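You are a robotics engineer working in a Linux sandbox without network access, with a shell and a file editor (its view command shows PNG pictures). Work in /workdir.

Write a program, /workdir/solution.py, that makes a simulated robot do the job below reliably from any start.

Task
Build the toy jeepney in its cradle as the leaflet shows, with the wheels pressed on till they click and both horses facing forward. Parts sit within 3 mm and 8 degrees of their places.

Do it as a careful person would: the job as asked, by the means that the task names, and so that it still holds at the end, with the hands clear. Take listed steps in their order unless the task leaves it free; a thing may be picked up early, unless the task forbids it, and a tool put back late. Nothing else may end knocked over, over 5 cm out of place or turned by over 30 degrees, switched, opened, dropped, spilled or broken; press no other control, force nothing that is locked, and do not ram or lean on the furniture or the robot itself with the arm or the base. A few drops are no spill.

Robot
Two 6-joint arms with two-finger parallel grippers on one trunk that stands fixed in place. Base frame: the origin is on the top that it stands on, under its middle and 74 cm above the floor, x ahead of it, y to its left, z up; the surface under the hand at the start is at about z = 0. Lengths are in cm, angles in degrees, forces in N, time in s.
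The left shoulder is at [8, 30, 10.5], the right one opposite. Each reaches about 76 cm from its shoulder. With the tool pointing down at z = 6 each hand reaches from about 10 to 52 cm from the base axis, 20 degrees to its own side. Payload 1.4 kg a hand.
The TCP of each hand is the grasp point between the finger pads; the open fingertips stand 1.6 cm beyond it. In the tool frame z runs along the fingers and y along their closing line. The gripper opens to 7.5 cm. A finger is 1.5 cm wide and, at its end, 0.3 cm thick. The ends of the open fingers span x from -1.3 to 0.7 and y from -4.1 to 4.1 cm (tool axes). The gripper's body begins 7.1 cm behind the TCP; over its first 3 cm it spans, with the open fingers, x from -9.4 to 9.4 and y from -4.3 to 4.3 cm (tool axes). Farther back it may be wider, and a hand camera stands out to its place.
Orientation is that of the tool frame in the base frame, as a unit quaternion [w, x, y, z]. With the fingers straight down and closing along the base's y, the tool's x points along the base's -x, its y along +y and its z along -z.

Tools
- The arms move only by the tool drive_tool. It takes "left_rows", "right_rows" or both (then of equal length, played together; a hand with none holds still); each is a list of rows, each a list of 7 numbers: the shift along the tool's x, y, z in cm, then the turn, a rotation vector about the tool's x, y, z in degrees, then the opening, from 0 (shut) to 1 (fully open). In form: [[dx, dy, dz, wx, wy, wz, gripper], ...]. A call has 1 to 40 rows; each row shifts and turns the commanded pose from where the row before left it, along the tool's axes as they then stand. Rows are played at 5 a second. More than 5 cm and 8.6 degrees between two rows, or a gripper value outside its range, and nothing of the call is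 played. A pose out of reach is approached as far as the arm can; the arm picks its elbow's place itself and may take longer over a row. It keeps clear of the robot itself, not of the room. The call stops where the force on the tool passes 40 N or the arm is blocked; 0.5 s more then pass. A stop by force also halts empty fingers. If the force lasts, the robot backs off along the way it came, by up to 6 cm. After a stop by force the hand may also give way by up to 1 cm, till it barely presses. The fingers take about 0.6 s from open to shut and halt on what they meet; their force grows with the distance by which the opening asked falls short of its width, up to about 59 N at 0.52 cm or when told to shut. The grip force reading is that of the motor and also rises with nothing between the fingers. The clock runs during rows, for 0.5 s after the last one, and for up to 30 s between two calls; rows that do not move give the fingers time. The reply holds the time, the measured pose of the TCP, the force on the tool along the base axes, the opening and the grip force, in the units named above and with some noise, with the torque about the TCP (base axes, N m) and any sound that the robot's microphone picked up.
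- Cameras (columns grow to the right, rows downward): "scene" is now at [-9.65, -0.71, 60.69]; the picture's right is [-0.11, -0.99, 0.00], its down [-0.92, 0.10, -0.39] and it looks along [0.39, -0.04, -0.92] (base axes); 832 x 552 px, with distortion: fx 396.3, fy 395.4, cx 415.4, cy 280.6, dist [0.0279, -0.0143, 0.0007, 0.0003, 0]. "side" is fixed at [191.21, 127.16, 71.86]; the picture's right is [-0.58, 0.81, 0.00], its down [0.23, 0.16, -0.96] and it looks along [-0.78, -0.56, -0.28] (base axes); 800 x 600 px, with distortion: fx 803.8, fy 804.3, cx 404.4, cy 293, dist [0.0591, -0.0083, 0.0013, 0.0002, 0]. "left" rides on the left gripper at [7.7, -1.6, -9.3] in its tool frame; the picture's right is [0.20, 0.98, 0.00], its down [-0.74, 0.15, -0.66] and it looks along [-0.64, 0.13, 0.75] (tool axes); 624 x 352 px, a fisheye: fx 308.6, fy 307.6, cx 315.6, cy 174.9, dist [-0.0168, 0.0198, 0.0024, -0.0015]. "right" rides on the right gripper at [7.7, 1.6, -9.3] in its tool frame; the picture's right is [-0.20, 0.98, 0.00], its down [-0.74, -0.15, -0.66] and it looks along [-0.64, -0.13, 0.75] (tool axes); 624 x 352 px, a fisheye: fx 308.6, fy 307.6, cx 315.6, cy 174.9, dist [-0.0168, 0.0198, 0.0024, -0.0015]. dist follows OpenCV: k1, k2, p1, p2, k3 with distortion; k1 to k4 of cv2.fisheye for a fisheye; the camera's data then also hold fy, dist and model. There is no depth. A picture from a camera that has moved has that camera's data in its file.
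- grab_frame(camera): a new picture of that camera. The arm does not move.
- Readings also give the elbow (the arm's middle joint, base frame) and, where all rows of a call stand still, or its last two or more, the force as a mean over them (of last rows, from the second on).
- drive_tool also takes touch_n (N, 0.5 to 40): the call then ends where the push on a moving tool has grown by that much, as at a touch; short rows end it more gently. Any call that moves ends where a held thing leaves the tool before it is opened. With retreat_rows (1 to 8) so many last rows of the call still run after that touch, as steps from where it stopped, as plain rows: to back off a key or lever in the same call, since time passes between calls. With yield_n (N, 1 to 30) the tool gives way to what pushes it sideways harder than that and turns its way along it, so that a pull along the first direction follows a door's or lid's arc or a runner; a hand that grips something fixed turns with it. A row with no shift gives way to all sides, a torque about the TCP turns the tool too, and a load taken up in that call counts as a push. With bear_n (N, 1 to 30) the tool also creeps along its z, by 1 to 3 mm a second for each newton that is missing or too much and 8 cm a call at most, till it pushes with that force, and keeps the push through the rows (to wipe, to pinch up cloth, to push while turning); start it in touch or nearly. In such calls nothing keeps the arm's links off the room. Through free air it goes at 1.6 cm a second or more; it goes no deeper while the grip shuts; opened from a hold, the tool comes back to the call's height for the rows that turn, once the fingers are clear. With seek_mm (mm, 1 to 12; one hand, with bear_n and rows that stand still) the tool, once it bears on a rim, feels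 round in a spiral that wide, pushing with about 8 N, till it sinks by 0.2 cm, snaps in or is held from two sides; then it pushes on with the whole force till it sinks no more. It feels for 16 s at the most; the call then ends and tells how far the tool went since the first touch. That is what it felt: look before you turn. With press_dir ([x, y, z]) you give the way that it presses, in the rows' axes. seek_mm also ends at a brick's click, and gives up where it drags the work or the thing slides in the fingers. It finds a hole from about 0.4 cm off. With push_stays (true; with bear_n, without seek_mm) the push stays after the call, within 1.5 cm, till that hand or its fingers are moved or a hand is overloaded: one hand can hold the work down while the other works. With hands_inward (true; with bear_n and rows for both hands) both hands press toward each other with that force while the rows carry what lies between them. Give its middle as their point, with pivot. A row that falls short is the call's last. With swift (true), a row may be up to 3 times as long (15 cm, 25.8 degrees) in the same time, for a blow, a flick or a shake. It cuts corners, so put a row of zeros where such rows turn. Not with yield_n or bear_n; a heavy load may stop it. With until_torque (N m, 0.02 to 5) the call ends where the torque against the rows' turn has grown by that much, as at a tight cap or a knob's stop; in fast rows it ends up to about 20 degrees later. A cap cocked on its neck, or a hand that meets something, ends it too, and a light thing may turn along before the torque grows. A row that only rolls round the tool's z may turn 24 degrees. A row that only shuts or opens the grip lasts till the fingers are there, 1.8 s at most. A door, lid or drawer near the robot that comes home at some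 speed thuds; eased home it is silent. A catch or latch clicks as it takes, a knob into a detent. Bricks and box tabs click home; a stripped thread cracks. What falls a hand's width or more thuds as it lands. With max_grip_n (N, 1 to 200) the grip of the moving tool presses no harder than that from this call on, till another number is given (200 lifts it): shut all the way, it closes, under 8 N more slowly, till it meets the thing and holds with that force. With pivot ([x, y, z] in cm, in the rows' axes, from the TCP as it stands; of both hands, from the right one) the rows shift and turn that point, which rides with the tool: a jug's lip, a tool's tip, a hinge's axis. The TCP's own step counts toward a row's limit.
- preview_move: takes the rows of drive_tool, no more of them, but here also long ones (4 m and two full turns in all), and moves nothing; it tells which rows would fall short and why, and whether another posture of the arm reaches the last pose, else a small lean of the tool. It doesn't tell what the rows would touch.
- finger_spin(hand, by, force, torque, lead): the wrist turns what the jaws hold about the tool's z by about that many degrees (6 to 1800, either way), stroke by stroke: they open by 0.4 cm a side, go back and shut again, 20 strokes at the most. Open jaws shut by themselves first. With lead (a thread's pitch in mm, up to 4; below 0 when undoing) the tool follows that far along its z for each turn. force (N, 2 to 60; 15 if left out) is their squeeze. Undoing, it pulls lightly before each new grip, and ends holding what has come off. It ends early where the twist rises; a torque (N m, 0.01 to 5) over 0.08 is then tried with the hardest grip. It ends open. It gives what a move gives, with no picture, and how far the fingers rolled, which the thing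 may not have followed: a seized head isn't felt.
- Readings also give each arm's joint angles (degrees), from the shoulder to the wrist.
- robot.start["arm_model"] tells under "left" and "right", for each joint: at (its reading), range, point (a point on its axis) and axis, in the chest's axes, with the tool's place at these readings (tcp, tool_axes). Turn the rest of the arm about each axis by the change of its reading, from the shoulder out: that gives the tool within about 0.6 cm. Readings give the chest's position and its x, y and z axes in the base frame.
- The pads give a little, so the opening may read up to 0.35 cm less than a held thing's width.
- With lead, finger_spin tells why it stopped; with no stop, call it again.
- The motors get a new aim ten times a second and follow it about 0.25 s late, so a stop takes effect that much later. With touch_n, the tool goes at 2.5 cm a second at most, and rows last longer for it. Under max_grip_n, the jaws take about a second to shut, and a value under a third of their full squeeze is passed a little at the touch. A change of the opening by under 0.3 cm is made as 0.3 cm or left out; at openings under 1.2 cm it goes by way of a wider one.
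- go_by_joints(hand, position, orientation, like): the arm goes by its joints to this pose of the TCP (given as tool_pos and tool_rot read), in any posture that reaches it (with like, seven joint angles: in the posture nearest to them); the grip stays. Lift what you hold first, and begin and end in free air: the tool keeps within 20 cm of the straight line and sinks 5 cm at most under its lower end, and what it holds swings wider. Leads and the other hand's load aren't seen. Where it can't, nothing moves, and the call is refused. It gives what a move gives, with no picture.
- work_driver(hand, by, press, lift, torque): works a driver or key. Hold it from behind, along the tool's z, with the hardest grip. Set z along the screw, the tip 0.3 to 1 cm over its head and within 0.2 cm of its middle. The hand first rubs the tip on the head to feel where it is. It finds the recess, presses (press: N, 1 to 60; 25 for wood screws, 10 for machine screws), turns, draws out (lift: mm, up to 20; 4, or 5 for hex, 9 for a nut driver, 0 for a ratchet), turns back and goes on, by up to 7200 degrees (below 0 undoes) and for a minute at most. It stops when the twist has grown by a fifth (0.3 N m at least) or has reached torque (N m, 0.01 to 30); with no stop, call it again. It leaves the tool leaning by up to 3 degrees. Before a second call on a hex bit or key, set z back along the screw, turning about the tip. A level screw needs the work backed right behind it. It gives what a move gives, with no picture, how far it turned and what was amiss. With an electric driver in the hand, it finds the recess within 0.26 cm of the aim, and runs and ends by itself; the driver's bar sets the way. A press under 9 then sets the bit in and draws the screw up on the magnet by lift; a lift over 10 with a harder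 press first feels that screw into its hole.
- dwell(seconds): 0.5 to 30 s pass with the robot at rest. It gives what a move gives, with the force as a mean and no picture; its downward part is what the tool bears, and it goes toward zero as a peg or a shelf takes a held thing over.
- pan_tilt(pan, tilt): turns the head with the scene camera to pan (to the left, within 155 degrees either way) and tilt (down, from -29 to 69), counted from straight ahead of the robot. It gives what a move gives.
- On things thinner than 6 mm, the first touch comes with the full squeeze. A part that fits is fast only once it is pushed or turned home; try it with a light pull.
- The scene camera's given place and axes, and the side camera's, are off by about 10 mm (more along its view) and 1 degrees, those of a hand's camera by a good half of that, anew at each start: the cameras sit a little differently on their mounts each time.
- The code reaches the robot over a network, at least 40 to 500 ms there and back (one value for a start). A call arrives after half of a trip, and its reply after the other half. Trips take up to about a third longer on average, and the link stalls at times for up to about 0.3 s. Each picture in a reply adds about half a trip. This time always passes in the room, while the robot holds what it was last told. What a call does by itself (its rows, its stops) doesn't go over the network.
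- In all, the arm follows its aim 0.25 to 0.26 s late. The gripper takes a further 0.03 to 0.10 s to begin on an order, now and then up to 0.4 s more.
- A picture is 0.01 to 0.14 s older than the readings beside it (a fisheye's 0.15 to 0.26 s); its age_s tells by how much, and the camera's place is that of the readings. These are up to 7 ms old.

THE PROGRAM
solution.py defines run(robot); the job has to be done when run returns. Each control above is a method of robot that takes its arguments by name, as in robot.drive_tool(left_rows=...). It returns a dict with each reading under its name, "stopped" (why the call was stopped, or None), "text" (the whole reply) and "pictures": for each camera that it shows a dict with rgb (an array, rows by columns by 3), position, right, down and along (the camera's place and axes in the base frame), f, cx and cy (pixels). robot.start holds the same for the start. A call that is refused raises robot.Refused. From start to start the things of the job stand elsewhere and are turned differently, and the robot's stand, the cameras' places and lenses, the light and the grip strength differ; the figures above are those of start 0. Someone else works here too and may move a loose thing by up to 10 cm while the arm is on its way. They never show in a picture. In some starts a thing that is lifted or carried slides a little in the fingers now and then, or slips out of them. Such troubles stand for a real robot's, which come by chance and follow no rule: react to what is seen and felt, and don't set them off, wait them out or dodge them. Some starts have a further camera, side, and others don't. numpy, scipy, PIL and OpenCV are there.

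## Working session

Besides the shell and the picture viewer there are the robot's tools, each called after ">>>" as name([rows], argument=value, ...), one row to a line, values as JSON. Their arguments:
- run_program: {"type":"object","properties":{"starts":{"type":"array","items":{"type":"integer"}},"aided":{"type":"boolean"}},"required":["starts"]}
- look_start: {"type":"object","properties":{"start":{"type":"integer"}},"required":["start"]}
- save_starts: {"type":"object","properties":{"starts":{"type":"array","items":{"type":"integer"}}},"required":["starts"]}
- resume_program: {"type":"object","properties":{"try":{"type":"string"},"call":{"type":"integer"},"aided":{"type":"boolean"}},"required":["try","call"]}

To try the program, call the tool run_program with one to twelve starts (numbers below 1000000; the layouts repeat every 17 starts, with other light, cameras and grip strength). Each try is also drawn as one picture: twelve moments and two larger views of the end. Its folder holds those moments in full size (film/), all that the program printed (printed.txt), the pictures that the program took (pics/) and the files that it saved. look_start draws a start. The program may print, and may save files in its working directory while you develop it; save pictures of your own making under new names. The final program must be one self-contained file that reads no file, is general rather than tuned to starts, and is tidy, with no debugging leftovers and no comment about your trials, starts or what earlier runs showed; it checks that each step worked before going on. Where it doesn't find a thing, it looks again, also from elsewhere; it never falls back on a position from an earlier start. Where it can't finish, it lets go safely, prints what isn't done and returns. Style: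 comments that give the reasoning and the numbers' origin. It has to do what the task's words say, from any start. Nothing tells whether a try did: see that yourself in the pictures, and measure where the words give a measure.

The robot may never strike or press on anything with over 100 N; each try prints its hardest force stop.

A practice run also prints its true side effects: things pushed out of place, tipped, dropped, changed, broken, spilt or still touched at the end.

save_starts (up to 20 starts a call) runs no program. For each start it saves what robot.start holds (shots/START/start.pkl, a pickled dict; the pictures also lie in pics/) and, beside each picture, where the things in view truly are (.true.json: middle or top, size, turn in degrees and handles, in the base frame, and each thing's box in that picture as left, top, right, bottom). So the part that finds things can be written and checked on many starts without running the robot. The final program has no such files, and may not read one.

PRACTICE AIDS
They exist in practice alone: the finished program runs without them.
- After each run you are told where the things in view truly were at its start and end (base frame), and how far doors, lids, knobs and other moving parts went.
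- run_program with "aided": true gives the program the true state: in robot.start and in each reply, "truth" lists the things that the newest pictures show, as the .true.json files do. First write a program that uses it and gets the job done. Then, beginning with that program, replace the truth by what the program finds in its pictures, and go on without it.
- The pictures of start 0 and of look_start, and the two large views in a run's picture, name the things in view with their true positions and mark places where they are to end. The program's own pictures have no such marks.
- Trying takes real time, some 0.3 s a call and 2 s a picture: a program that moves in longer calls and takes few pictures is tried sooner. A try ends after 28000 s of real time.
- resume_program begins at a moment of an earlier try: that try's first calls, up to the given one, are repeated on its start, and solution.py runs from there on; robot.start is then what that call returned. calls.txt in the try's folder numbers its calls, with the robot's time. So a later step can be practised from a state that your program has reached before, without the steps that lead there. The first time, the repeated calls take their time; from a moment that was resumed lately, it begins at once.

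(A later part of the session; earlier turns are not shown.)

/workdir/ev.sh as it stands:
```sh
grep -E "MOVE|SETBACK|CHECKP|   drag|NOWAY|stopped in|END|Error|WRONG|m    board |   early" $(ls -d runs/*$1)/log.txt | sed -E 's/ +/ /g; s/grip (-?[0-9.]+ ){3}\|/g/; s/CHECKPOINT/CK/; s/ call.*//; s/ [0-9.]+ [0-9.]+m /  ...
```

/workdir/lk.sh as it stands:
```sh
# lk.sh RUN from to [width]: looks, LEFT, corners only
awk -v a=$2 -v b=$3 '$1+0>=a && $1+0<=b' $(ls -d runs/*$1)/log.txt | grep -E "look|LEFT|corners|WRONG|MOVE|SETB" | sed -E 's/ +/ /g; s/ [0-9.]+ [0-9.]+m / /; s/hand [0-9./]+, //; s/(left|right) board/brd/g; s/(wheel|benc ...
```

```bash
cd /workdir && cat src/i_grips.py src/k_scout.py
```

```text
# ----------------------------------------------------------------------------------------------
# Grips. A grip is the tool's pose in a part's frame. Grips that differ only by a turn under
# which the part looks the same form a family: any member may take it and any other set it down.
# ----------------------------------------------------------------------------------------------
def off_centre(spot, axis, offsets, cost):
    """Spots to either side, for a part that lies flat: the tips then stay above the table. They
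    stand 0.7 cm beyond the spot, and 1 cm at a slant."""
    return [(np.add(spot, side * by * np.eye(3)[axis]), cost + by) for side in SIDES for by in offsets]


# Per kind: closing axis, width there, and pairs of (where the pads go, extra cost).
FACES = {
    "wheel": [(0, 4.36, [((0, 0.15, 0), 0), *off_centre((0, 0, 0), 1, [0.5], 0.5)])],
    "bench": [(1, 1.5, [((0, 0, 1.8), 0), ((-2.2, 0, 1.8), 0.5), ((-4.2, 0, 1.8), 1.5), ((-3.5, 0, 0.9), 2)])],
    "bonnet": [(1, 5.46, [((0, 0, 2.2), 0), ((-2, 0, 2.3), 0.7), ((2, 0, 2.3), 0.7)])],
    "roof": [(1, 3.86, [((1.3, 0, 2.15), 0), ((-1.2, 0, 2.15), 0.3)])],
    "panel": [(1, 0.66, [((x, 0, 5.0), (x / 5) ** 2) for x in (0, -3.6, 3.6, -6.6, 6.6)])],
    "windscreen": [(0, 0.66, [((0, y, 5.0), abs(y) / 4) for y in (0, -2.3, 2.3)]), (1, 6.06, [((0, 0, 4.6), 0.8)])],
    "sign": [(0, 0.66, [((0, 0, 1.7), 0)]), (1, 5.12, [((0, 0, 1.7), 0.8)])],
    "horse": [(1, 0.58, [((-0.05, 0, 1.95), 0), ((-0.9, 0, 2.6), 1.0), ((0.7, 0, 2.2), 1.2)])],
}
# More of them for a part that has tumbled.
EDGES = {
    "bench": [(2, 2.12, off_centre((-3.5, 0, 1.06), 1, [0.35], 2) + off_centre((0, 0, 1.06), 1, [0.35], 1.5))],
    "panel": [(2, 6.17, off_centre((-4.5, 0, 3.08), 1, [0.55, 0.8], 2.5) + off_centre((4.5, 0, 3.08), 1, [0.55, 0.8], 2.5))],
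    "windscreen": [(1, 6.06, off_centre((0, 0, 3.2), 0, [0.55, 0.8], 2.5))],
    "sign": [(1, 5.12, off_centre((0, 0, 1.7), 0, [0.55, 0.8], 2.5))],
    "horse": [(0, 2.47, off_centre((0.18, 0, 1.7), 1, [0.55, 0.8], 4))],
}
SPARE_TO_TAKE, SPARE_TO_LEAVE = 1.2, 0.7    # cm that the fingers open beyond the part's width
LIFT = 1.5 * UP     # frees a part from any slot or peg, with 0.7 cm to spare

# A place for a part: its pose in a holder's frame (None: the table), the shift that frees it,
# and the turn with which the part is held there before it is let go of.
Seat = collections.namedtuple("Seat", "holder local way_out slant", defaults=[np.eye(4)])


def seat_pose(seat):
    return (seat.local if seat.holder is None else seat.holder.pose @ seat.local) @ seat.slant


def way_out_of(seat):
    return seat.way_out if seat.holder is None else seat.holder.pose[:3, :3] @ seat.way_out


def same_looking_turns(kind):
    if kind == "wheel":
        return np.array([pose(rot([0, a, 0])) for a in np.arange(0, 360, 15) * DEG])
    return np.array([np.eye(4)] + [flat(0, 0, np.pi)] * (kind in ("bench", "sign")))


@functools.lru_cache(maxsize=None)
def grips_on(kind, tumbled):
    """Rows of (pose, width, extra cost), for every tilt at which the hand keeps clear of the part."""
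    rows = []
    for (axis, width, spots), sign in itertools.product(FACES[kind] + EDGES.get(kind, []) * tumbled, SIDES):
        closing, fingers = sign * np.eye(3)[axis], np.eye(3)[axis - 1]
        balls = hand_balls(round(min(width + 0.6, OPEN), 1), 0)
        for (spot, cost), tilt in itertools.product(spots, np.arange(0, 360, 10) * DEG):
            T = pose(np.c_[np.cross(closing, fingers), closing, fingers] @ rot([0, tilt, 0]), spot) @ shift(-PAD)
            if (SHAPES[kind].distance(apply(T, balls[:, :3])) > balls[:, 3] - 0.05).all():
                rows.append((T, width, cost))
    return rows


class Grips:
    """All grips on a part, family after family; if it is in a hand, that grip comes first."""

    def __init__(self, part):
        rows = [(inv(part.local), part.holder.width, 0)] if isinstance(part.holder, Hand) else []
        poses, widths, costs = map(np.array, zip(*rows, *grips_on(part.kind, part.tumbled)))
        turns = same_looking_turns(part.kind)
        self.size, self.pose = len(turns), (turns @ poses[:, None]).reshape(-1, 4, 4)
        self.width, self.cost = np.repeat(widths, self.size), np.repeat(costs, self.size)

    def keep_clear_of(self, riders):
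        """Makes those grips dear at which the hand would touch what stands on the part."""
        for rider, k in itertools.product(riders, range(len(self.pose))):
            balls = hand_balls(round(min(self.width[k] + SPARE_TO_TAKE, OPEN), 1), 0)
            self.cost[k] += 20 * (gaps(apply(self.pose[k], balls[:, :3]), balls[:, 3], [(rider.shape, rider.local)]).min() < 0.3)

    def best_in_family(self, costs):
        """For each grip (last axis), the least cost among the members of its family."""
        return np.repeat(costs.reshape(*costs.shape[:-1], -1, self.size).min(-1), self.size, axis=-1)


def skewed(X, lean, turn, below):
    """For tool poses X, the step that leans the closing line and turns it about the upright, about
    points that lie `below` the pads."""
    up, steps = X[:, 2, :3], np.tile(np.eye(4), (len(X), 1, 1))
    leaned, pivot = Rotation.from_rotvec(lean * DEG * np.cross(up, (0, 1, 0))), PAD - below[:, None] * up
    turned = Rotation.from_rotvec(turn * DEG * up) * leaned
    steps[:, :3, :3], steps[:, :3, 3] = turned.as_matrix(), pivot - turned.apply(pivot)
    return steps


def straddles(shape, T, opening):
    """Whether the open fingers can come to the pose T, in a part's frame, without touching it."""
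    balls = hand_balls(round(opening, 1), 0)
    balls = np.vstack([balls[balls[:, 2] > -5] - (0, 0, back, 0) for back in (0, 1.5)])
    return (shape.distance(apply(T, balls[:, :3])) - balls[:, 3]).min() > 0.2


def pose_costs(space, X, openings, way_out, slack=0):
    """The cost (inf: impossible) of working at tool poses X: the hand has to come and go along its
    fingers at that opening, and to make the shift `way_out`. Upright and roomy is cheap.
    With `slack` at 1, the margins that the joints' limits and the hand's balls have are given up."""
    cost, openings = np.full(len(X), np.inf), np.minimum(np.broadcast_to(openings, len(X)), OPEN)
    hand, possible = space.hand, X[:, 2, 2] < -0.3
    for space.width in np.unique(openings[possible]):
        i = np.flatnonzero(possible & (openings == space.width))
        clear, room = np.full(len(X), FAR), np.full(len(X), np.inf)
        for back, out in ((0, 0), (STAND_OFF / 2, 0), (0, 1), (STAND_OFF, 0)):
            q, to_limits = hand.postures(shift(out * way_out) @ X[i] @ shift(0, 0, -back))
            room[i] = np.minimum(room[i], to_limits)
            if back < STAND_OFF:        # at a pinch, half the stand-off will do
                i, q = (array[to_limits > (1 - 1.5 * slack) * DEG] for array in (i, q))
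            if len(i):
                clear[i] = np.minimum(clear[i], space.clearance(q))
            i = i[clear[i] > -0.15 * slack]
        cost[i] = 2 * (np.arccos(np.clip(-X[i, 2, 2], -1, 1)) ** 2 + ramp(room[i], 12 * DEG, 0) ** 2 +
                       ramp(clear[i], 0.6, 0) ** 2)
    return cost


# ----------------------------------------------------------------------------------------------
# Looking for things.
# ----------------------------------------------------------------------------------------------
FOLDED = np.array([-20, 88, 79, 0]) * DEG       # shoulder to swing, with the hand high and near its foot
IN_SLOT = spread((0.08, 0.08, 0.02), (1, 1, 2))


class Scout:
    """The arms, all the things, and the ways of finding out where these are."""

    def __init__(self, robot):
        self.world = World(robot.start)
        self.arms = {hand: Arm(robot, self.world, hand) for hand in self.world.hands.values()}
        self.left, self.right = self.arms.values()
        self.chassis = self.world.add("chassis")
        self.boards = {side: self.world.add(name + " board") for side, name in ((1, "left"), (-1, "right"))}
        self.leaflet = self.world.add("leaflet")
        self.missing = {self.leaflet}       # not worth another search until they are needed
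        self.loose = [self.world.add(kind) for kind in ("roof", "bonnet", "bench", "bench", "sign")]
        self.roof, self.bonnet, *self.benches, self.sign = self.loose
        # The sign's slot in the right board is empty.
        self.stock = {side: [] for side in SIDES}
        for side, board in self.boards.items():
            for kind, T, _ in board_slots(side)[:5 if side > 0 else 4]:
                self.stock[side].append(self.world.add(kind))
                self.stock[side][-1].put(board, T, IN_SLOT)

    def survey(self):
        """The left camera sweeps the table from high up, and all things are sought in its pictures.
        The fingers show in them too, open and nearly shut, which tells how the camera sits."""
        world, shots = self.world, []
        for arm in (self.right, self.left):
            with contextlib.suppress(Setback):
                arm.travel(np.r_[arm.q[0], FOLDED, arm.q[5]])
        for slew in (78, 56, 34, 12, -10, -32, -54, -72):
            with contextlib.suppress(Setback):
                self.left.travel(np.array([slew, -18, 84, 80, 10, 95]) * DEG, OPEN if slew > 20 else 1.2)
            shots.append(self.left.shoot())
        for k in (2, 3, 1, 4):
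            world.track(shots[k], self.left.hand)
        things = (self.chassis, *self.boards.values(), self.leaflet, *self.loose)
        sure = {thing: self.find_in(shots, thing) > 0.5 for thing in things}
        sure[self.sign] &= any(world.read_sign(shot, self.sign) for shot in shots if self.sign.known)
        for arm in self.arms.values():
            arm.to_present()
            arm.hand.parking = self.parking(arm)
        for thing in things:
            if not sure[thing] and thing not in self.missing:
                with contextlib.suppress(Setback):
                    self.search(thing, () if thing.known else shots)
        if self.chassis.known and not self.leaflet.known:
            with contextlib.suppress(Setback):
                self.find_in([self.view(apply(self.chassis.pose, (15, 0, 10)))], self.leaflet)

    def parking(self, arm):
        """A folded posture, to which the arm can swing freely, that points away from all the work.
        If there is room, the upper arm stands upright, lest its elbow be in the other arm's way."""
        q = np.array([np.r_[slew, FOLDED, 0] for slew in np.arange(-135, 136, 15) * DEG])
        work = np.array([thing.pose[:3, 3] for thing in self.world.things if thing.known] +
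                        [other.links.foot for other in self.arms if other is not arm.hand])
        away = cKDTree(work).query(arm.hand.links.forward(q)[0][:, :3, 3] * (1, 1, 0))[0]
        space = Space(self.world, arm.hand, OPEN)
        clear, now = space.clearance(q), np.abs(q[:, 0] - arm.q[0]).argmin()
        tightest = np.array([clear[min(k, now):max(k, now) + 1].min() for k in range(len(q))])
        folded = q[np.argmax(np.minimum(away, 35) + 10 * tightest - np.abs(q[:, 0]))]
        upright = folded + np.array([0, 22, -14, 0, 0, 0]) * DEG
        return upright if space.clearance(upright)[0] > 3.5 else folded

    def use(self, hand):
        """Gives the arm of that hand, with the other one out of its way."""
        for other in self.arms.values():
            if other.hand is not hand and np.abs(other.q - other.hand.parking).max() > 0.1:
                other.travel(other.hand.parking)
        return self.arms[hand]

    def find_in(self, shots, thing, near=None):
        """Seeks a thing afresh in these pictures, anywhere or near a place. Gives the score."""
        side = next((side for side, board in self.boards.items() if board is thing), 0)

        def where(place):
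            if self.chassis.known:      # the boards flank it, and the leaflet stands behind it
                x, y, _ = apply(inv(self.chassis.pose), [*place, 0])
                if side * y < 0 or (thing is self.leaflet and np.hypot(x - 30, y) > 25):
                    return False
            return near is None or np.linalg.norm(place - near[:2]) < 16
        # A board is sought together with its wheels and panel, which tell its ends apart.
        carried = [solid for part in self.world.things if part.holder is thing and part.kind in ("wheel", "panel")
                   for solid in moved(part.shape.solids, part.local)]
        rests = [resting(thing.kind, turn) for turn in [(0, 0, 0), *TUMBLED.get(thing.kind, ())]]
        score = self.world.find(thing, shots, rests, Shape(thing.shape.solids + carried), where)
        if score and thing is self.leaflet and self.chassis.known and (inv(self.chassis.pose) @ thing.pose)[0, 0] < 0.9:
            thing.local, score = None, 0        # it has to face the jeepney
        if score and thing in self.loose and self.may_lean(thing):
            thing.loosen(spread((0.3, 0.3, 0.5), (8, 8, 2)))
        if score:
            self.world.track_in(shots, thing)
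        for arm in self.arms.values():
            arm.to_present()
        return score

    def may_lean(self, thing):
        """A thing that seems to touch another may lie on it."""
        skin = apply(thing.pose, thing.shape.skin)
        return gaps(skin, np.zeros(len(skin)), self.world.bodies([thing])).min() < 0.5

    def vantage(self, place, without=(), eyes=(), facing=None):
        """An arm and a posture with a clear view of the place, from elsewhere than these `eyes`,
        and if possible of a face with the normal `facing`."""
        options, bodies = [], self.world.bodies(without)
        aim = np.array([0, -np.sin(12 * DEG), np.cos(12 * DEG)])      # the fingers fill the lower half
        for hand, arm in self.arms.items():
            slew = np.arctan2(*(place - hand.links.foot)[1::-1])
            q = np.array([(slew, 0, np.pi / 2, (90 - lean) * DEG, 0, roll * DEG)
                          for lean in (-25, -5, 15, 35, 55) for roll in (-100, -60, -25, 0, 25, 60, 100)])
            cameras = np.tile(hand.links.forward(q)[0] @ hand.camera.local, (4, 1, 1))
            distance, sight = np.repeat([20, 25, 32, 42], len(q)), cameras[:, :3, :3] @ aim
            cameras[:, :3, 3] = place - distance[:, None] * sight
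            q, room = hand.postures(cameras @ inv(hand.camera.local))
            clear = Space(self.world, hand, OPEN, other_parked=True).clearance(q)
            hidden = cast([(shape, shift(-place) @ T) for shape, T in bodies], -sight)[0] < distance
            cost = distance / 8 + 5 * (1 + sight[:, 2]) + 0.4 * np.abs(q - arm.q).sum(1) + 20 * hidden
            cost += sum(6 * ramp(sight @ unit(place - eye), 0.8, 1) for eye in eyes)
            cost += 2 * (arm is self.right) + 10 * (arm.load is not None)
            cost += 0 if facing is None else 10 * ramp(np.abs(sight @ facing), 0.65, 0.3)
            options += [(cost[k], len(options) + k, arm, q[k]) for k in np.flatnonzero((room > 0.05) & (clear > 2.5))]
        if not options:
            raise Setback("no view of the place")
        return min(options, key=lambda option: option[0])[2:]

    def view(self, place, without=(), eyes=(), facing=None):
        arm, q = self.vantage(place, without, eyes, facing)
        self.use(arm.hand).travel(q, None if arm.load else OPEN)
        return arm.shoot()

    def study(self, shot, *things):
        """Follows the things and what holds them; tells for each whether it is where it should be.
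        The fingers and the jeepney so far serve as landmarks, the clearest first, as a scrap of an edge
        may be taken for its neighbour. Loose things close by are checked too: they may have been moved."""
        world, found = self.world, {}
        if shot.width > 0.3:        # shut fingers hide each other's edges
            world.track(shot, shot.hand)
        asked = [link for thing in things for link in thing.chain if link.known]
        distance = {thing: np.linalg.norm(thing.pose[:3, 3] - shot.hand.camera.pose[:3, 3])
                    for thing in world.things if thing.known and thing not in asked}
        marks = [thing for thing in distance if self.chassis in thing.chain[:-1] and thing.kind != "horse" and distance[thing] < 28]
        for thing in sorted(marks + [self.chassis] * self.chassis.known, key=lambda thing: -world.clearness(shot, thing)):
            found[thing] = world.follow(shot, thing) if thing is self.chassis else world.track(shot, thing)
        for thing in asked:
            if thing not in found:
                found[thing] = world.follow(shot, thing)
        for thing in distance:
            if thing.holder is None and thing not in (self.leaflet, self.chassis) and distance[thing] < 35:
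                thing.lost = world.follow(shot, thing) is False and distance[thing] < 28
        trace("look", self, shot, things, found)
        return found

    def look(self, arm, *things):
        return self.study(arm.shoot(), *things)

    def shown(self, shot, places):
        """Which of the places a picture shows, from near enough to find a small part there."""
        shot.hand.stand_at(shot.q, shot.width)
        seen, scene = apply(inv(shot.hand.camera.pose), places), self.world.scene(shot.hand)
        self.arms[shot.hand].to_present()
        distance = np.linalg.norm(seen, axis=1)
        return shot.view.shows(shot.view.project(seen), 25) & (distance < 55) & (cast(scene, unit(seen))[0] > distance - 2)

    def keep_above(self, thing):
        """A lost thing may be anywhere within 10 cm. The arms rise above all that room; it is given."""
        top = 7.5 if thing in self.boards.values() else 4.5
        fence = [(Shape([rod((0, 0), thing.shape.radius + 10, 2, 0, top, ANY)]), shift(thing.pose[:3, 3] * (1, 1, 0)))]
        for hand, arm in self.arms.items():
            space = Space(self.world, hand, OPEN)
            q = np.array([arm.q, *space.exits(arm.q)])
            centres, radii = arm_balls(hand, q, OPEN)
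            free = np.array([gaps(balls, radii, fence).min() > 1 for balls in centres])
            if not free[0] and (free & (space.clearance(q) > 1)).any():
                arm.travel(q[np.argmax(free & (space.clearance(q) > 1))])
        return fence

    def search(self, thing, shots=()):
        """Seeks a thing that is lost, or not sure; `shots` have been searched for it in vain."""
        thing.lost = True
        with self.world.fence(self.keep_above(thing) if thing.placed else []):
            if not any(self.spotted(shot, thing) for shot in self.sweep(thing, shots)):
                self.missing.add(thing)

    def sweep(self, thing, shots):
        """Pictures of where the thing was, from two sides, then of what none has shown, nearest first."""
        grid = np.array([(x, y, 1.5) for x in range(-25, 71, 6) for y in range(-45, 96, 6)])
        places = grid[self.world.on_table(grid, -12)]
        start = apply(thing.pose, thing.shape.centre) if thing.placed else places.mean(0)
        places = places[np.argsort(np.linalg.norm(places - start, axis=1))]
        unseen, eyes = np.ones(len(places), bool), []
        for shot in shots:
            unseen &= ~self.shown(shot, places)
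        for k in range(16):
            place = start if k < 2 and thing.placed else places[unseen.argmax()]
            unseen &= np.linalg.norm(places - place, axis=1) > 1
            try:
                shot = self.view(place, eyes=eyes[-1:])
            except Setback:
                continue
            eyes.append(shot.hand.camera.pose[:3, 3])
            unseen &= ~self.shown(shot, places)
            unseen |= not unseen.any()
            yield shot

    def spotted(self, shot, thing):
        """Whether the picture shows a lost thing: in its slot after all, or else somewhere else."""
        self.study(shot, *thing.chain[-2:-1])
        if thing.holder is not None:
            thing.lost = False
            if thing.known and self.world.follow(shot, thing):
                return True
        return bool(self.find_in([shot], thing)) and self.confirm(thing, shot)

    def confirm(self, thing, shot):
        """A find counts if it was seen well and whole, or else if a look from elsewhere bears it out.
        A sign has to be read: other yellow things look like it, and it may be upside down."""
        middle, eyes, is_sign = apply(thing.pose, thing.shape.centre), [shot.hand.camera.pose[:3, 3]], thing is self.sign
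        corners = apply(inv(shot.hand.camera.pose) @ thing.pose, thing.shape.skin)
        whole = shot.view.shows(shot.view.project(corners), 10).all() and np.linalg.norm(middle - eyes[0]) < 30
        well_seen = whole and self.world.match(shot, thing).score > 0.62
        if well_seen and not self.may_lean(thing) and (not is_sign or self.world.read_sign(shot, thing)):
            return True
        second = self.view(middle, [thing], eyes, thing.pose[:3, 0] if is_sign else None)
        enough = 0.45 if thing in self.boards.values() else 0.7     # a board's edges are faint
        as_expected = self.study(second, thing)[thing] and self.world.match(second, thing).score > enough
        if as_expected or self.find_in([second], thing, middle):
            well_seen &= bool(self.world.track(shot, thing))
            if is_sign and not any(self.world.read_sign(picture, thing) for picture in (second, shot)):
                thing.lost = not (well_seen and thing.pose[2, 2] > 0.8)
        for arm in self.arms.values():
            arm.to_present()
        return thing.known
```

```bash
cd /workdir && d=$(ls -d runs/*016_start107) && ls $d/pics | sed -n '1,400p' | tr '\n' ' ' | cut -c1-3000; echo; cat src/b_kit.py; cat ov.py | head -60
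```

```text
000_left.json 000_left.png 000_right.json 000_right.png 000_scene.json 000_scene.png 000_side.json 000_side.png 005_left.json 005_left.png 007_left.json 007_left.png 009_left.json 009_left.png 012_left.json 012_left.png 014_left.json 014_left.png 016_left.json 016_left.png 019_left.json 019_left.png 021_left.json 021_left.png 025_left.json 025_left.png 029_right.json 029_right.png 034_left.json 034_left.png 038_right.json 038_right.png 042_left.json 042_left.png 046_right.json 046_right.png 049_right.json 049_right.png 053_left.json 053_left.png 057_right.json 057_right.png 061_left.json 061_left.png 064_left.json 064_left.png 066_left.json 066_left.png 069_left.json 069_left.png 071_left.json 071_left.png 074_left.json 074_left.png 077_right.json 077_right.png 081_left.json 081_left.png 085_right.json 085_right.png 087_right.json 087_right.png 091_left.json 091_left.png 094_left.json 094_left.png 098_right.json 098_right.png 100_right.json 100_right.png 102_right.json 102_right.png 106_left.json 106_left.png 109_left.json 109_left.png 113_left.json 113_left.png 116_left.json 116_left.png 118_left.json 118_left.png 127_left.json 127_left.png 129_left.json 129_left.png 131_left.json 131_left.png 135_left.json 135_left.png 138_left.json 138_left.png 140_left.json 140_left.png 150_left.json 150_left.png 152_left.json 152_left.png 154_left.json 154_left.png 159_left.json 159_left.png 161_left.json 161_left.png 163_left.json 163_left.png 171_left.json 171_left.png 173_left.json 173_left.png 175_left.json 175_left.png 179_left.json 179_left.png 181_left.json 181_left.png 184_left.json 184_left.png 193_left.json 193_left.png 196_left.json 196_left.png 198_left.json 198_left.png 200_left.json 200_left.png 204_left.json 204_left.png 206_left.json 206_left.png 208_left.json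 208_left.png 214_left.json 214_left.png 216_left.json 216_left.png 219_left.json 219_left.png 221_left.json 221_left.png 226_left.json 226_left.png 228_left.json 228_left.png 231_left.json 231_left.png 233_left.json 233_left.png 238_left.json 238_left.png 240_left.json 240_left.png 242_left.json 242_left.png 250_left.json 250_left.png 252_left.json 252_left.png 254_left.json 254_left.png 258_left.json 258_left.png 261_left.json 261_left.png 263_left.json 263_left.png 268_left.json 268_left.png 270_left.json 270_left.png 273_left.json 273_left.png 275_left.json 275_left.png 280_left.json 280_left.png 282_left.json 282_left.png 285_left.json 285_left.png 287_left.json 287_left.png 289_left.json 289_left.png 295_left.json 295_left.png 297_left.json 297_left.png 299_left.json 299_left.png 304_left.json 304_left.png 307_left.json 307_left.png 309_left.json 309_left.png 311_left.json 311_left.png 313_left.json 313_left.png 315_left.json 315_left.png 317_left.json 317_left.png 321_right.json 321_right.png 324_left.json 324_left.png 326_left.json 326_left.png 328_left.json 328_left.png 330_left.json 330_left.png 333_left.json 333_left.png 335_left.json 335_left.png 338_right.json 338_right.png 



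# ----------------------------------------------------------------------------------------------
# The kit, as measured from close pictures. Each part's frame has the jeepney's front towards -x
# and z = 0 at its underside; a wheel's origin is its middle, with the hub towards +y.
# ----------------------------------------------------------------------------------------------
SIDES = (-1, 1)
DECK, RAIL_TOP, WALL = 4.78, 5.49, 0.23
AXLES_X, AXLE_Z, AXLE_TIP, COLLAR = (-8.9, 7.1), 3.0, 5.4, 4.33
BOARD_TOP = 0.8


def chassis_solids():
    solids = [box(-12.57, 12.3, -4.17, 4.17, 3.65, DECK, BLACK),
              box(-13.36, -12.76, -4.46, 4.46, 3.5, 4.4, CHROME),      # bumper
              box(12.3, 13.38, -1.72, 1.72, 3.75, 3.95, CHROME),        # rear step
              box(-11.55, 11.37, -2.6, 2.6, 0, 1.94, WOOD),            # cradle
              box(-11.55, 11.37, -2.6, 2.6, 1.94, 3.65, ANY)]
    solids += socket(-4.39, 0, 0.47, 3.17, WALL, DECK, RAIL_TOP, BLACK)
    for s in SIDES:
        solids += socket(4.19, s * 3.55, 7.61, 0.47, WALL, DECK, RAIL_TOP, BLACK, flush=s)
        for x in AXLES_X:
            solids += [box(x - 0.7, x + 0.7, s * 2.6, s * 4.2, 2.28, 3.65, BLACK),
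                       rod((x, AXLE_Z), 0.57, 1, s * 4.2, s * COLLAR, CHROME),
                       rod((x, AXLE_Z), 0.26, 1, s * COLLAR, s * AXLE_TIP, CHROME, 0.22, 8)]
    for peg in [(2.2, 1.95), (2.2, -1.95), (9.2, 1.95), (9.2, -1.95), (-10.6, 0), (-6.8, 0)]:
        solids += [rod(peg, 0.29, 2, DECK, 5.39, WOOD, sides=10), rod(peg, 0.29, 2, 5.39, 5.62, WOOD, 0.18, 10)]
    return solids


def board_slots(side):
    """Kind, place and half opening of the slots in the parts board on that side of the chassis."""
    def slot(kind, x, y, degrees, z, half):
        return kind, flat(x, side * y, degrees * DEG, z), half
    hub_out = 0 if side > 0 else 180
    return [slot("wheel", -8.5, -4.0, hub_out, 3.0, (1.76, 0.84)), slot("wheel", 0, -4.0, hub_out, 3.0, (1.76, 0.84)),
            slot("panel", -4.0, 4.0, 0, BOARD_TOP, (7.66, 0.49)),
            slot("horse", 9.55, 4.8, 90 * side, BOARD_TOP, (0.48, 1.04)),
            slot("windscreen" if side > 0 else "sign", 9.5, -3.0, 0, BOARD_TOP, (0.5, 3.2 if side > 0 else 2.74))]


def board_solids(side):
    solids = [box(-12.42, 12.42, -6.43, 6.43, 0, BOARD_TOP, WOOD)]
    for _, T, half in board_slots(side):
        solids += socket(*T[:2, 3], *half, WALL, BOARD_TOP, 1.52, WOOD, WOOD)
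    return solids


def bonnet_solids():
    solids = [box(-3.47, 3.57, -2.73, 2.73, 0, 3.31, RED), box(-3.63, -3.47, -1.49, 1.49, 0.53, 2.9, ANY)]
    for s in SIDES:
        solids += [box(-2.86, 2.71, s * 2.73, s * 5.59, 0.78, 1.02, YELLOW),
                   rod((s * 2.16, 2.2), 0.47, 0, -3.75, -3.47, CHROME)]
        solids += socket(-1.79, s * 1.6, 1.02, 0.51, 0.2, 3.31, 4.0, RED)
    return solids


def roof_solids():
    solids = [box(-8.94, 8.94, -4.29, 4.29, 0.54, 1.16, BLUE), box(-2.54, 5.3, -1.96, 1.96, 1.16, 2.87, WOOD)]
    solids += [box(x - 0.14, x + 0.14, -1.98, 1.98, 1.16, 2.89, BLACK) for x in (-0.81, 3.64)]
    solids += socket(-7.08, 0, 0.47, 2.73, WALL, 1.16, 1.74, BLUE)
    for s in SIDES:
        solids += [box(-8.59, 9.0, s * 4.04, s * 4.3, 0, 0.54, YELLOW),
                   box(-5.65, 8.29, s * 3.83, s * 4.17, 1.16, 1.62, mirroring(BLUE, CHROME))]
    return solids


def panel_solids():
    painted = [DECAL, CHROME, DECAL, CHROME, CHROME, CHROME]        # on the broad faces only
    bands = [(0, 0.8, CHROME), (0.8, 2.55, painted), (2.55, 3.18, CHROME), (5.47, 6.17, YELLOW)]
    return [box(-7.46, 7.46, -0.33, 0.33, *band) for band in bands] + \
           [box(x - 0.25, x + 0.25, -0.33, 0.33, 3.18, 5.47, CHROME) for x in (-7.21, -3.6, 0, 3.6, 7.21)]


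def windscreen_solids():
    return [box(-0.33, 0.33, -3.03, 3.03, 0, 3.61, RED), box(-0.33, 0.33, -3.03, 3.03, 5.65, 6.15, RED),
            box(-0.1, 0.1, -2.7, 2.7, 3.61, 5.65, ANY)] + \
           [box(-0.33, 0.33, y - 0.18, y + 0.18, 3.61, 5.65, CHROME) for y in (-2.85, 0, 2.85)]


def wheel_solids():
    shoulders = [rod((0, 0), 2.18, 1, s * 0.5, s * 0.67, BLACK, 1.92, 24) for s in SIDES]
    return [rod((0, 0), 2.18, 1, -0.5, 0.5, BLACK, sides=24), *shoulders,
            rod((0, 0), 1.33, 1, 0.67, 0.7, YELLOW, sides=16), rod((0, 0), 0.79, 1, 0.7, 0.73, CHROME)]


def horse_solids():
    outlines = [[(-1.05, 0.55), (-0.6, 0.55), (-0.6, 1.4), (-1.05, 1.4)],      # forelegs
                [(0.5, 0.55), (0.9, 0.55), (0.9, 1.4), (0.5, 1.4)],            # hind legs
                [(-1.05, 1.4), (0.9, 1.4), (0.9, 2.35), (-1.05, 2.35)],        # body
                [(-1.05, 2.35), (-0.3, 2.35), (-0.9, 3.52), (-1.12, 2.8)],     # neck
                [(-1.7, 2.9), (-1.45, 2.6), (-1.12, 2.8), (-0.9, 3.52)],       # head
                [(0.9, 1.8), (1.38, 1.25), (1.42, 1.55), (0.9, 2.25)]]         # tail
    return [box(-0.9, 0.9, -0.38, 0.38, 0, 0.55, CHROME)] + [prism(o, 1, -0.29, 0.29, CHROME) for o in outlines]


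SHAPES = {kind: Shape(solids) for kind, solids in {
    "chassis": chassis_solids(), "left board": board_solids(1), "right board": board_solids(-1),
    "bonnet": bonnet_solids(), "roof": roof_solids(), "panel": panel_solids(),
    "windscreen": windscreen_solids(), "horse": horse_solids(), "wheel": wheel_solids(),
    "bench": [box(-4.97, 4.97, -0.78, 0.78, 0, 1.23, WOOD), box(-4.91, 4.91, -0.74, 0.74, 1.23, 2.12, GREEN)],
    "sign": [box(-0.33, 0.33, -2.56, 2.56, 0, 2.59, CREAM)],
    "leaflet": [prism([(-9.65, 0), (9.65, 0), (5.6, 26.5), (5.3, 26.5)], 1, -21, 21, PAPER)],
}.items()}


# The ways (rotation vectors, degrees) in which a part can lie, besides standing upright.
TUMBLED = {"wheel": [(90, 0, 0), (-90, 0, 0)], "sign": [(0, 90, 0)], "windscreen": [(0, 90, 0)], "panel": [(90, 0, 0)],
           "horse": [(90, 0, 0), (-90, 0, 0), (0, -105, 0), (0, 69, 0), (0, 140, 0)], "bench": [(90, 0, 0), (180, 0, 0)]}


def resting(kind, degrees):
    """The pose of a part that lies on the table over the origin, turned by this rotation vector."""
    shape, R = SHAPES[kind], rot(np.array(degrees) * DEG)
    middle = R @ shape.centre
    return pose(R, (-middle[0], -middle[1], -(shape.a @ R[2]).min()))


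# The robot's own bodies that show in pictures: the fingers' slides, an arm's foot, the head's pole.
SLIDES = Shape([box(-9.0, 0.6, -4.5, 4.5, -9.0, -6.2, FINGER)])
FOOT = Shape([box(-3.8, 3.8, -10.2, 10.2, 0, 0.6, FINGER), rod((0, 0), 5.2, 2, 0.6, 14, FINGER)])
POLE = Shape([rod((0, 0), 4.6, 2, 0, 4.5, ANY), rod((0, 0), 3.4, 2, 4.5, 11, FINGER),
              prism([(-3, -2), (1.5, -2), (1.5, 2), (-3, 2)], 2, 11, 66, FINGER,
                    [(-17, -2), (-12, -2), (-12, 2), (-17, 2)])])


OPEN = 7.5
PAD = np.array([-0.1, 0, 0.9])      # the point between the pads, near their tips, that goes on a part


def hand_shape(width):
    """Both fingers in the tool frame: wedges with a straight front edge at +x."""
    sections = [(1.6, -0.68, 0, 0.29), (-1.04, -2.92, 0.06, 0.73), (-4.7, -6.25, 0.3, 2.25), (-6.6, -8.6, 0.3, 2.6)]
    solids = []
    for s in SIDES:
        rings = [[(x, s * (width / 2 + y)) for x, y in ((0.54, inner), (0.54, outer), (back, outer), (back, inner))]
                 for _, back, inner, outer in sections]
        solids += [prism(rings[k], 2, sections[k][0], sections[k + 1][0], FINGER, rings[k + 1]) for k in range(3)]
    return Shape(solids)
# overlays of looks: ov.py run n1 n2 ... [x=scale] [c=x,y,w,h] [raw] [cols=3]
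from load import *
a=sys.argv[2:]; o=dict(x.split('=') for x in a if '=' in x); run=glob.glob(f'/workdir/runs/*{sys.argv[1]}')[-1]; ims=[]; ns=[x for x in a if x.isdigit()]
sc=float(o.get('x',1)); crop=eval(o['c']) if 'c' in o else None
for n in ns:
    im,lens,scene=pickle.load(open(f'{run}/o{int(n):04d}.pkl','rb')); lens.image=im
    ims.append(draw(None,Shot(None,None,None,lens),sc,crop,float(o.get('g',.75)),[] if 'raw' in a else [(Shape(s),T) for s,T in scene]))
mont(ims,int(o.get('cols',3)),ns)
```

```bash
cd /workdir && export OMP_NUM_THREADS=1 OPENBLAS_NUM_THREADS=1 && SRC=src_016 python ov.py 016_start107 265 268 270 272 274 278 cols=2 raw && ls runs/*016_start107/film
```

```text
00_0s.png
01_48s.png
02_80s.png
03_131s.png
04_177s.png
05_224s.png
06_285s.png
07_354s.png
08_442s.png
09_620s.png
10_771s.png
11_955s.png
```

View /workdir/v/m.jpg

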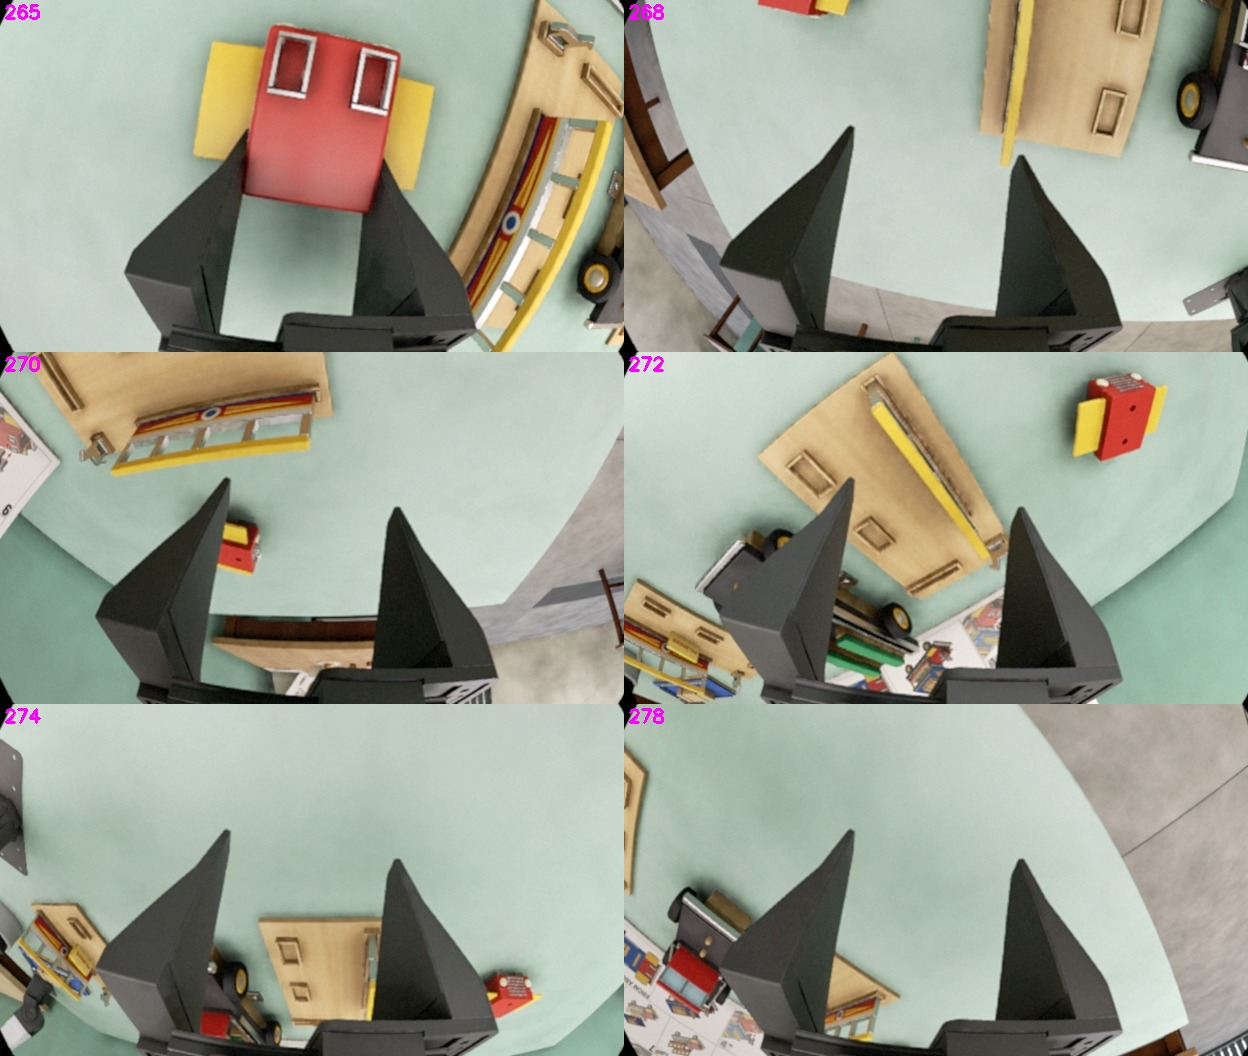

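```bash
cd /workdir && bash ev.sh 016_start108 && bash lk.sh 016_start108 296 372 190
```

```text
[0] 21 wheel L 0.5 >chassis;[1] 40 wheel L 0.9 >chassis;[2] 61 wheel L 0.5 >chassis;[3] 82 wheel L 0.9 >chassis;[4] 103 bench L 1.1 >chassis;[5] 126 bench L 10.3 sk 9 0 0 >chassis; 130 ! the bench has been moved; 130 bench L 11.7 sk -7 -0 -7 >table; 132 ! the bench has been moved; 132 drag 6.62 77.67 28.00 2.85 -7.79 4.50 0.00 0.12 -2.00 2.73 -1.24 1.82 -0.87; 145 bench L 8.1 >table; 166 bench L 0.6 >chassis;[6] 186 windscreen L 0.5 >chassis; 192 board 0.17 ;[7] 205 bonnet L 1.4 >chassis;[8] 227 early sign 0.56 1.06; 227 early horse 0.00 0.00; 227 early horse 0.16 0.16; 227 panel L 0.1 >chassis;[9] 251 panel L 0.1 >chassis;[10] 280 roof L 0.8 >chassis;[11] 300 sign L 2.9 >roof; 302 ! the sign has been moved; 302 sign L 3.6 sk 4 1 -9 >roof; 316 ! the fingers did not close on the sign; 316 sign L 2.8 sk -2 -0 -4 >roof;NOWAY L [-34.64 44.3 61.74 62.8 19.59 107.84] [-27.99 55.55 19.22 86.6 19.3 -60.4 ] clear ; 321 ! the sign is not where it was; 324 sign L 15.4 sk -7 0 19 >roof; 335 ! the fingers did not close on the sign; 335 sign L 22.9 sk -7 1 19 >roof; 363 ! the sign does not sit right; 405 ! the sign was not found; 447 ! the sign was not found; 488 ! the sign was not found;END real 4587.347219467163 cpu 466.81317315;
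 298 look roof 0.75/0.8/1000, || true 3.3 0.0 11.9 yaw 0 err 0.01 0.06 -0.06
 298 LEFT roof 0.01 0.07 -0.02 | 0.0 0.3 0.3
 300 look bonnet 0.67/0.9/624, panel 0.42/0.9/300, ch 0.40/1.6/320, wheel! 0.24/0.6/33, roof 0.80/1.9/1907 || true 3.3 0.0 11.9 yaw 0 err -0.02 0.07 -0.07
 300 LEFT roof -0.02 0.08 -0.02 | 0.0 0.1 0.4
 300 corners -0.00 0.00 -0.12 -0.12 0.00 0.02 0.06 | 0.19 0.18 0.19 0.17 0.04 0.03 0.03 | -0.02 0.08
 300 MOVE sign left cost 2.9 grip 0.40 -0.00 2.51 | -177.3 0.0 31.3 skew 0 0 0 to roof
 302 look panel! 0.12/1.1/198, ch! 0.06/1.1/174, roof! 0.08/2.1/177, sign 0.66/5.6/286 || true 17.7 11.2 1.3 yaw 162 err 2.11 0.61 1.27
 302 SETBACK the sign has been moved
 302 MOVE sign left cost 3.6 grip 0.00 0.21 2.58 | 116.4 -116.4 20.5 skew 4 1 -9 to roof
 304 look ch 0.46/2.5/298, roof 0.55/0.9/257, panel 0.49/1.9/265, bench! 0.21/1.1/36, bench! 0.02/0.2/19, sign 0.89/2.1/125, || true 17.7 11.2 1.3 yaw 162 err -0.06 0.26 1.31
 309 look wheel! 0.32/3.1/409, panel 0.54/4.4/152, ch 0.44/1.3/241, bench! 0.09/0.1/35, bench! 0.24/0.1/42, roof 0.53/0.1/37, sign 0.47/0.9/160, brd! 0.27/1.6/138 || true 17.5 11.5 1.3 yaw 1
 316 look ch 0.52/1.5/375, panel! 0.09/1.3/285, roof! 0.04/0.3/247, bench! 0.02/0.0/33, sign 0.80/2.8/126, || true 16.5 11.6 0.4 yaw -18 err 0.51 0.38 1.49
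 316 SETBACK the fingers did not close on the sign
 316 MOVE sign left cost 2.8 grip 0.00 0.40 2.51 | 116.4 116.4 -20.5 skew -2 -0 -4 to roof
 319 look roof! 0.02/3.0/212, sign! 0.02/0.6/86, || true 16.5 11.6 0.4 yaw -18 err 0.51 0.38 1.49
 321 look roof! 0.02/0.3/624, panel! 0.07/1.2/192, bench! 0.01/0.2/87, ch! 0.06/0.2/69, sign! 0.05/5.0/126, brd! 0.05/0.7/48 || true 16.5 11.6 0.4 yaw -18 err 0.51 0.38 1.49
 321 SETBACK the sign is not where it was
 324 look roof! 0.05/0.2/293, 
 324 MOVE sign left cost 15.4 grip -1.68 0.00 1.91 | 0.0 110.0 -0.0 skew -7 0 19 to roof
 326 look roof! 0.04/3.5/1035, panel 0.38/1.5/370, ch 0.50/2.3/421, panel 0.45/1.2/57, bench! 0.26/0.7/38, sign 0.95/0.6/225, || true 16.5 11.6 0.4 yaw -18 err -0.12 0.16 -0.10
 328 look ch 0.51/0.9/619, roof! 0.05/2.1/448, panel 0.54/2.3/451, panel 0.35/0.4/20, sign 0.75/0.5/291, || true 16.5 11.6 0.4 yaw -18 err -0.13 0.16 -0.10
 330 look ch 0.50/2.3/598, panel 0.54/2.0/409, bench! 0.27/1.9/210, roof! 0.33/1.8/42, sign 0.72/0.7/231, || true 16.5 11.6 0.4 yaw -18 err -0.08 0.06 -0.11
 335 look ch 0.54/1.7/574, panel 0.54/1.3/442, roof! 0.02/2.1/373, panel! 0.33/0.4/25, sign 0.94/2.3/288, || true 18.3 12.7 0.4 yaw -55 err -0.20 0.16 -0.11
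 335 SETBACK the fingers did not close on the sign
 335 MOVE sign left cost 22.9 grip -1.68 0.00 1.91 | 0.0 110.0 0.0 skew -7 1 19 to roof
 337 look roof! 0.04/1.2/1107, ch 0.52/1.3/378, panel 0.40/0.9/351, bench! 0.25/0.8/35, panel 0.46/1.0/54, sign 0.98/1.0/222, || true 18.3 12.7 0.4 yaw -55 err -0.19 0.16 -0.09
 339 look ch 0.51/1.2/598, panel 0.56/1.3/400, roof! 0.01/0.4/139, bench! 0.31/1.1/152, sign 0.91/1.2/288, || true 18.3 12.7 0.4 yaw -55 err -0.18 0.15 -0.07
 341 look ch 0.46/0.5/491, panel 0.61/1.2/278, sign 0.80/2.1/229, || true 18.3 12.7 0.4 yaw -55 err -0.17 0.14 -0.10
 348 look ch 0.38/1.4/426, panel 0.60/2.0/191, sign 0.56/2.5/240, || true 18.5 12.2 1.5 yaw 20 err -0.08 0.11 -0.10
 350 look sign 0.82/0.7/243, roof! 0.05/2.0/489, || true -4.1 0.1 15.7 yaw 0 err 0.00 -0.13 -0.08
 352 look ws! 0.09/1.3/191, panel 0.60/2.3/27, sign 0.82/0.3/243, roof! 0.03/0.4/630, || true -3.9 -0.0 14.1 yaw 0 err -0.01 0.02 -0.02
 359 look ws! 0.14/1.4/184, panel 0.75/1.1/22, roof! 0.03/0.8/440, sign! 0.04/0.5/168, || true -2.1 0.0 5.2 yaw -12 err -1.76 -0.07 7.63
 359 LEFT sign 0.00 0.00 0.00 | 0.0 0.0 0.0
 361 look bonnet 0.88/1.0/194, ws! 0.09/0.1/70, ch 0.81/0.7/80, roof! 0.04/1.1/740, sign! 0.04/1.1/149, brd! 0.20/1.0/219 || true -2.1 0.0 5.2 yaw -12 err -1.76 -0.07 7.63
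 361 LEFT sign 0.00 0.00 0.00 | 0.0 0.0 0.0
 363 look bonnet 0.67/1.2/409, ch! 0.31/0.7/176, ws! 0.08/0.2/115, roof! 0.04/1.4/807, sign! 0.03/3.7/208 || true -2.1 0.0 5.2 yaw -12 err -1.76 -0.07 7.63
 363 LEFT sign 0.00 0.00 0.00 | 0.0 0.0 0.0
 363 SETBACK the sign does not sit right
 365 look bonnet 0.75/0.4/558, ch 0.48/1.3/182, roof! 0.03/0.7/976, || true 2.3 -16.5 2.5 yaw 0 err 0.91 16.57 9.36
 367 look sign! 0.05/2.6/140, bonnet 0.62/1.0/506, ch! 0.33/1.4/165, roof! 0.04/0.8/1162 || true 2.3 -16.5 2.5 yaw 0 err 0.91 16.57 9.36
 370 look sign! 0.07/1.2/156, ch! 0.19/1.7/614, panel 0.40/2.5/351, wheel! 0.28/1.8/349, wheel! 0.02/0.7/342, roof! 0.02/0.8/614, brd! 0.18/2.8/595 || true 2.3 -16.5 2.5 yaw 0 err 0.91 16.57
```

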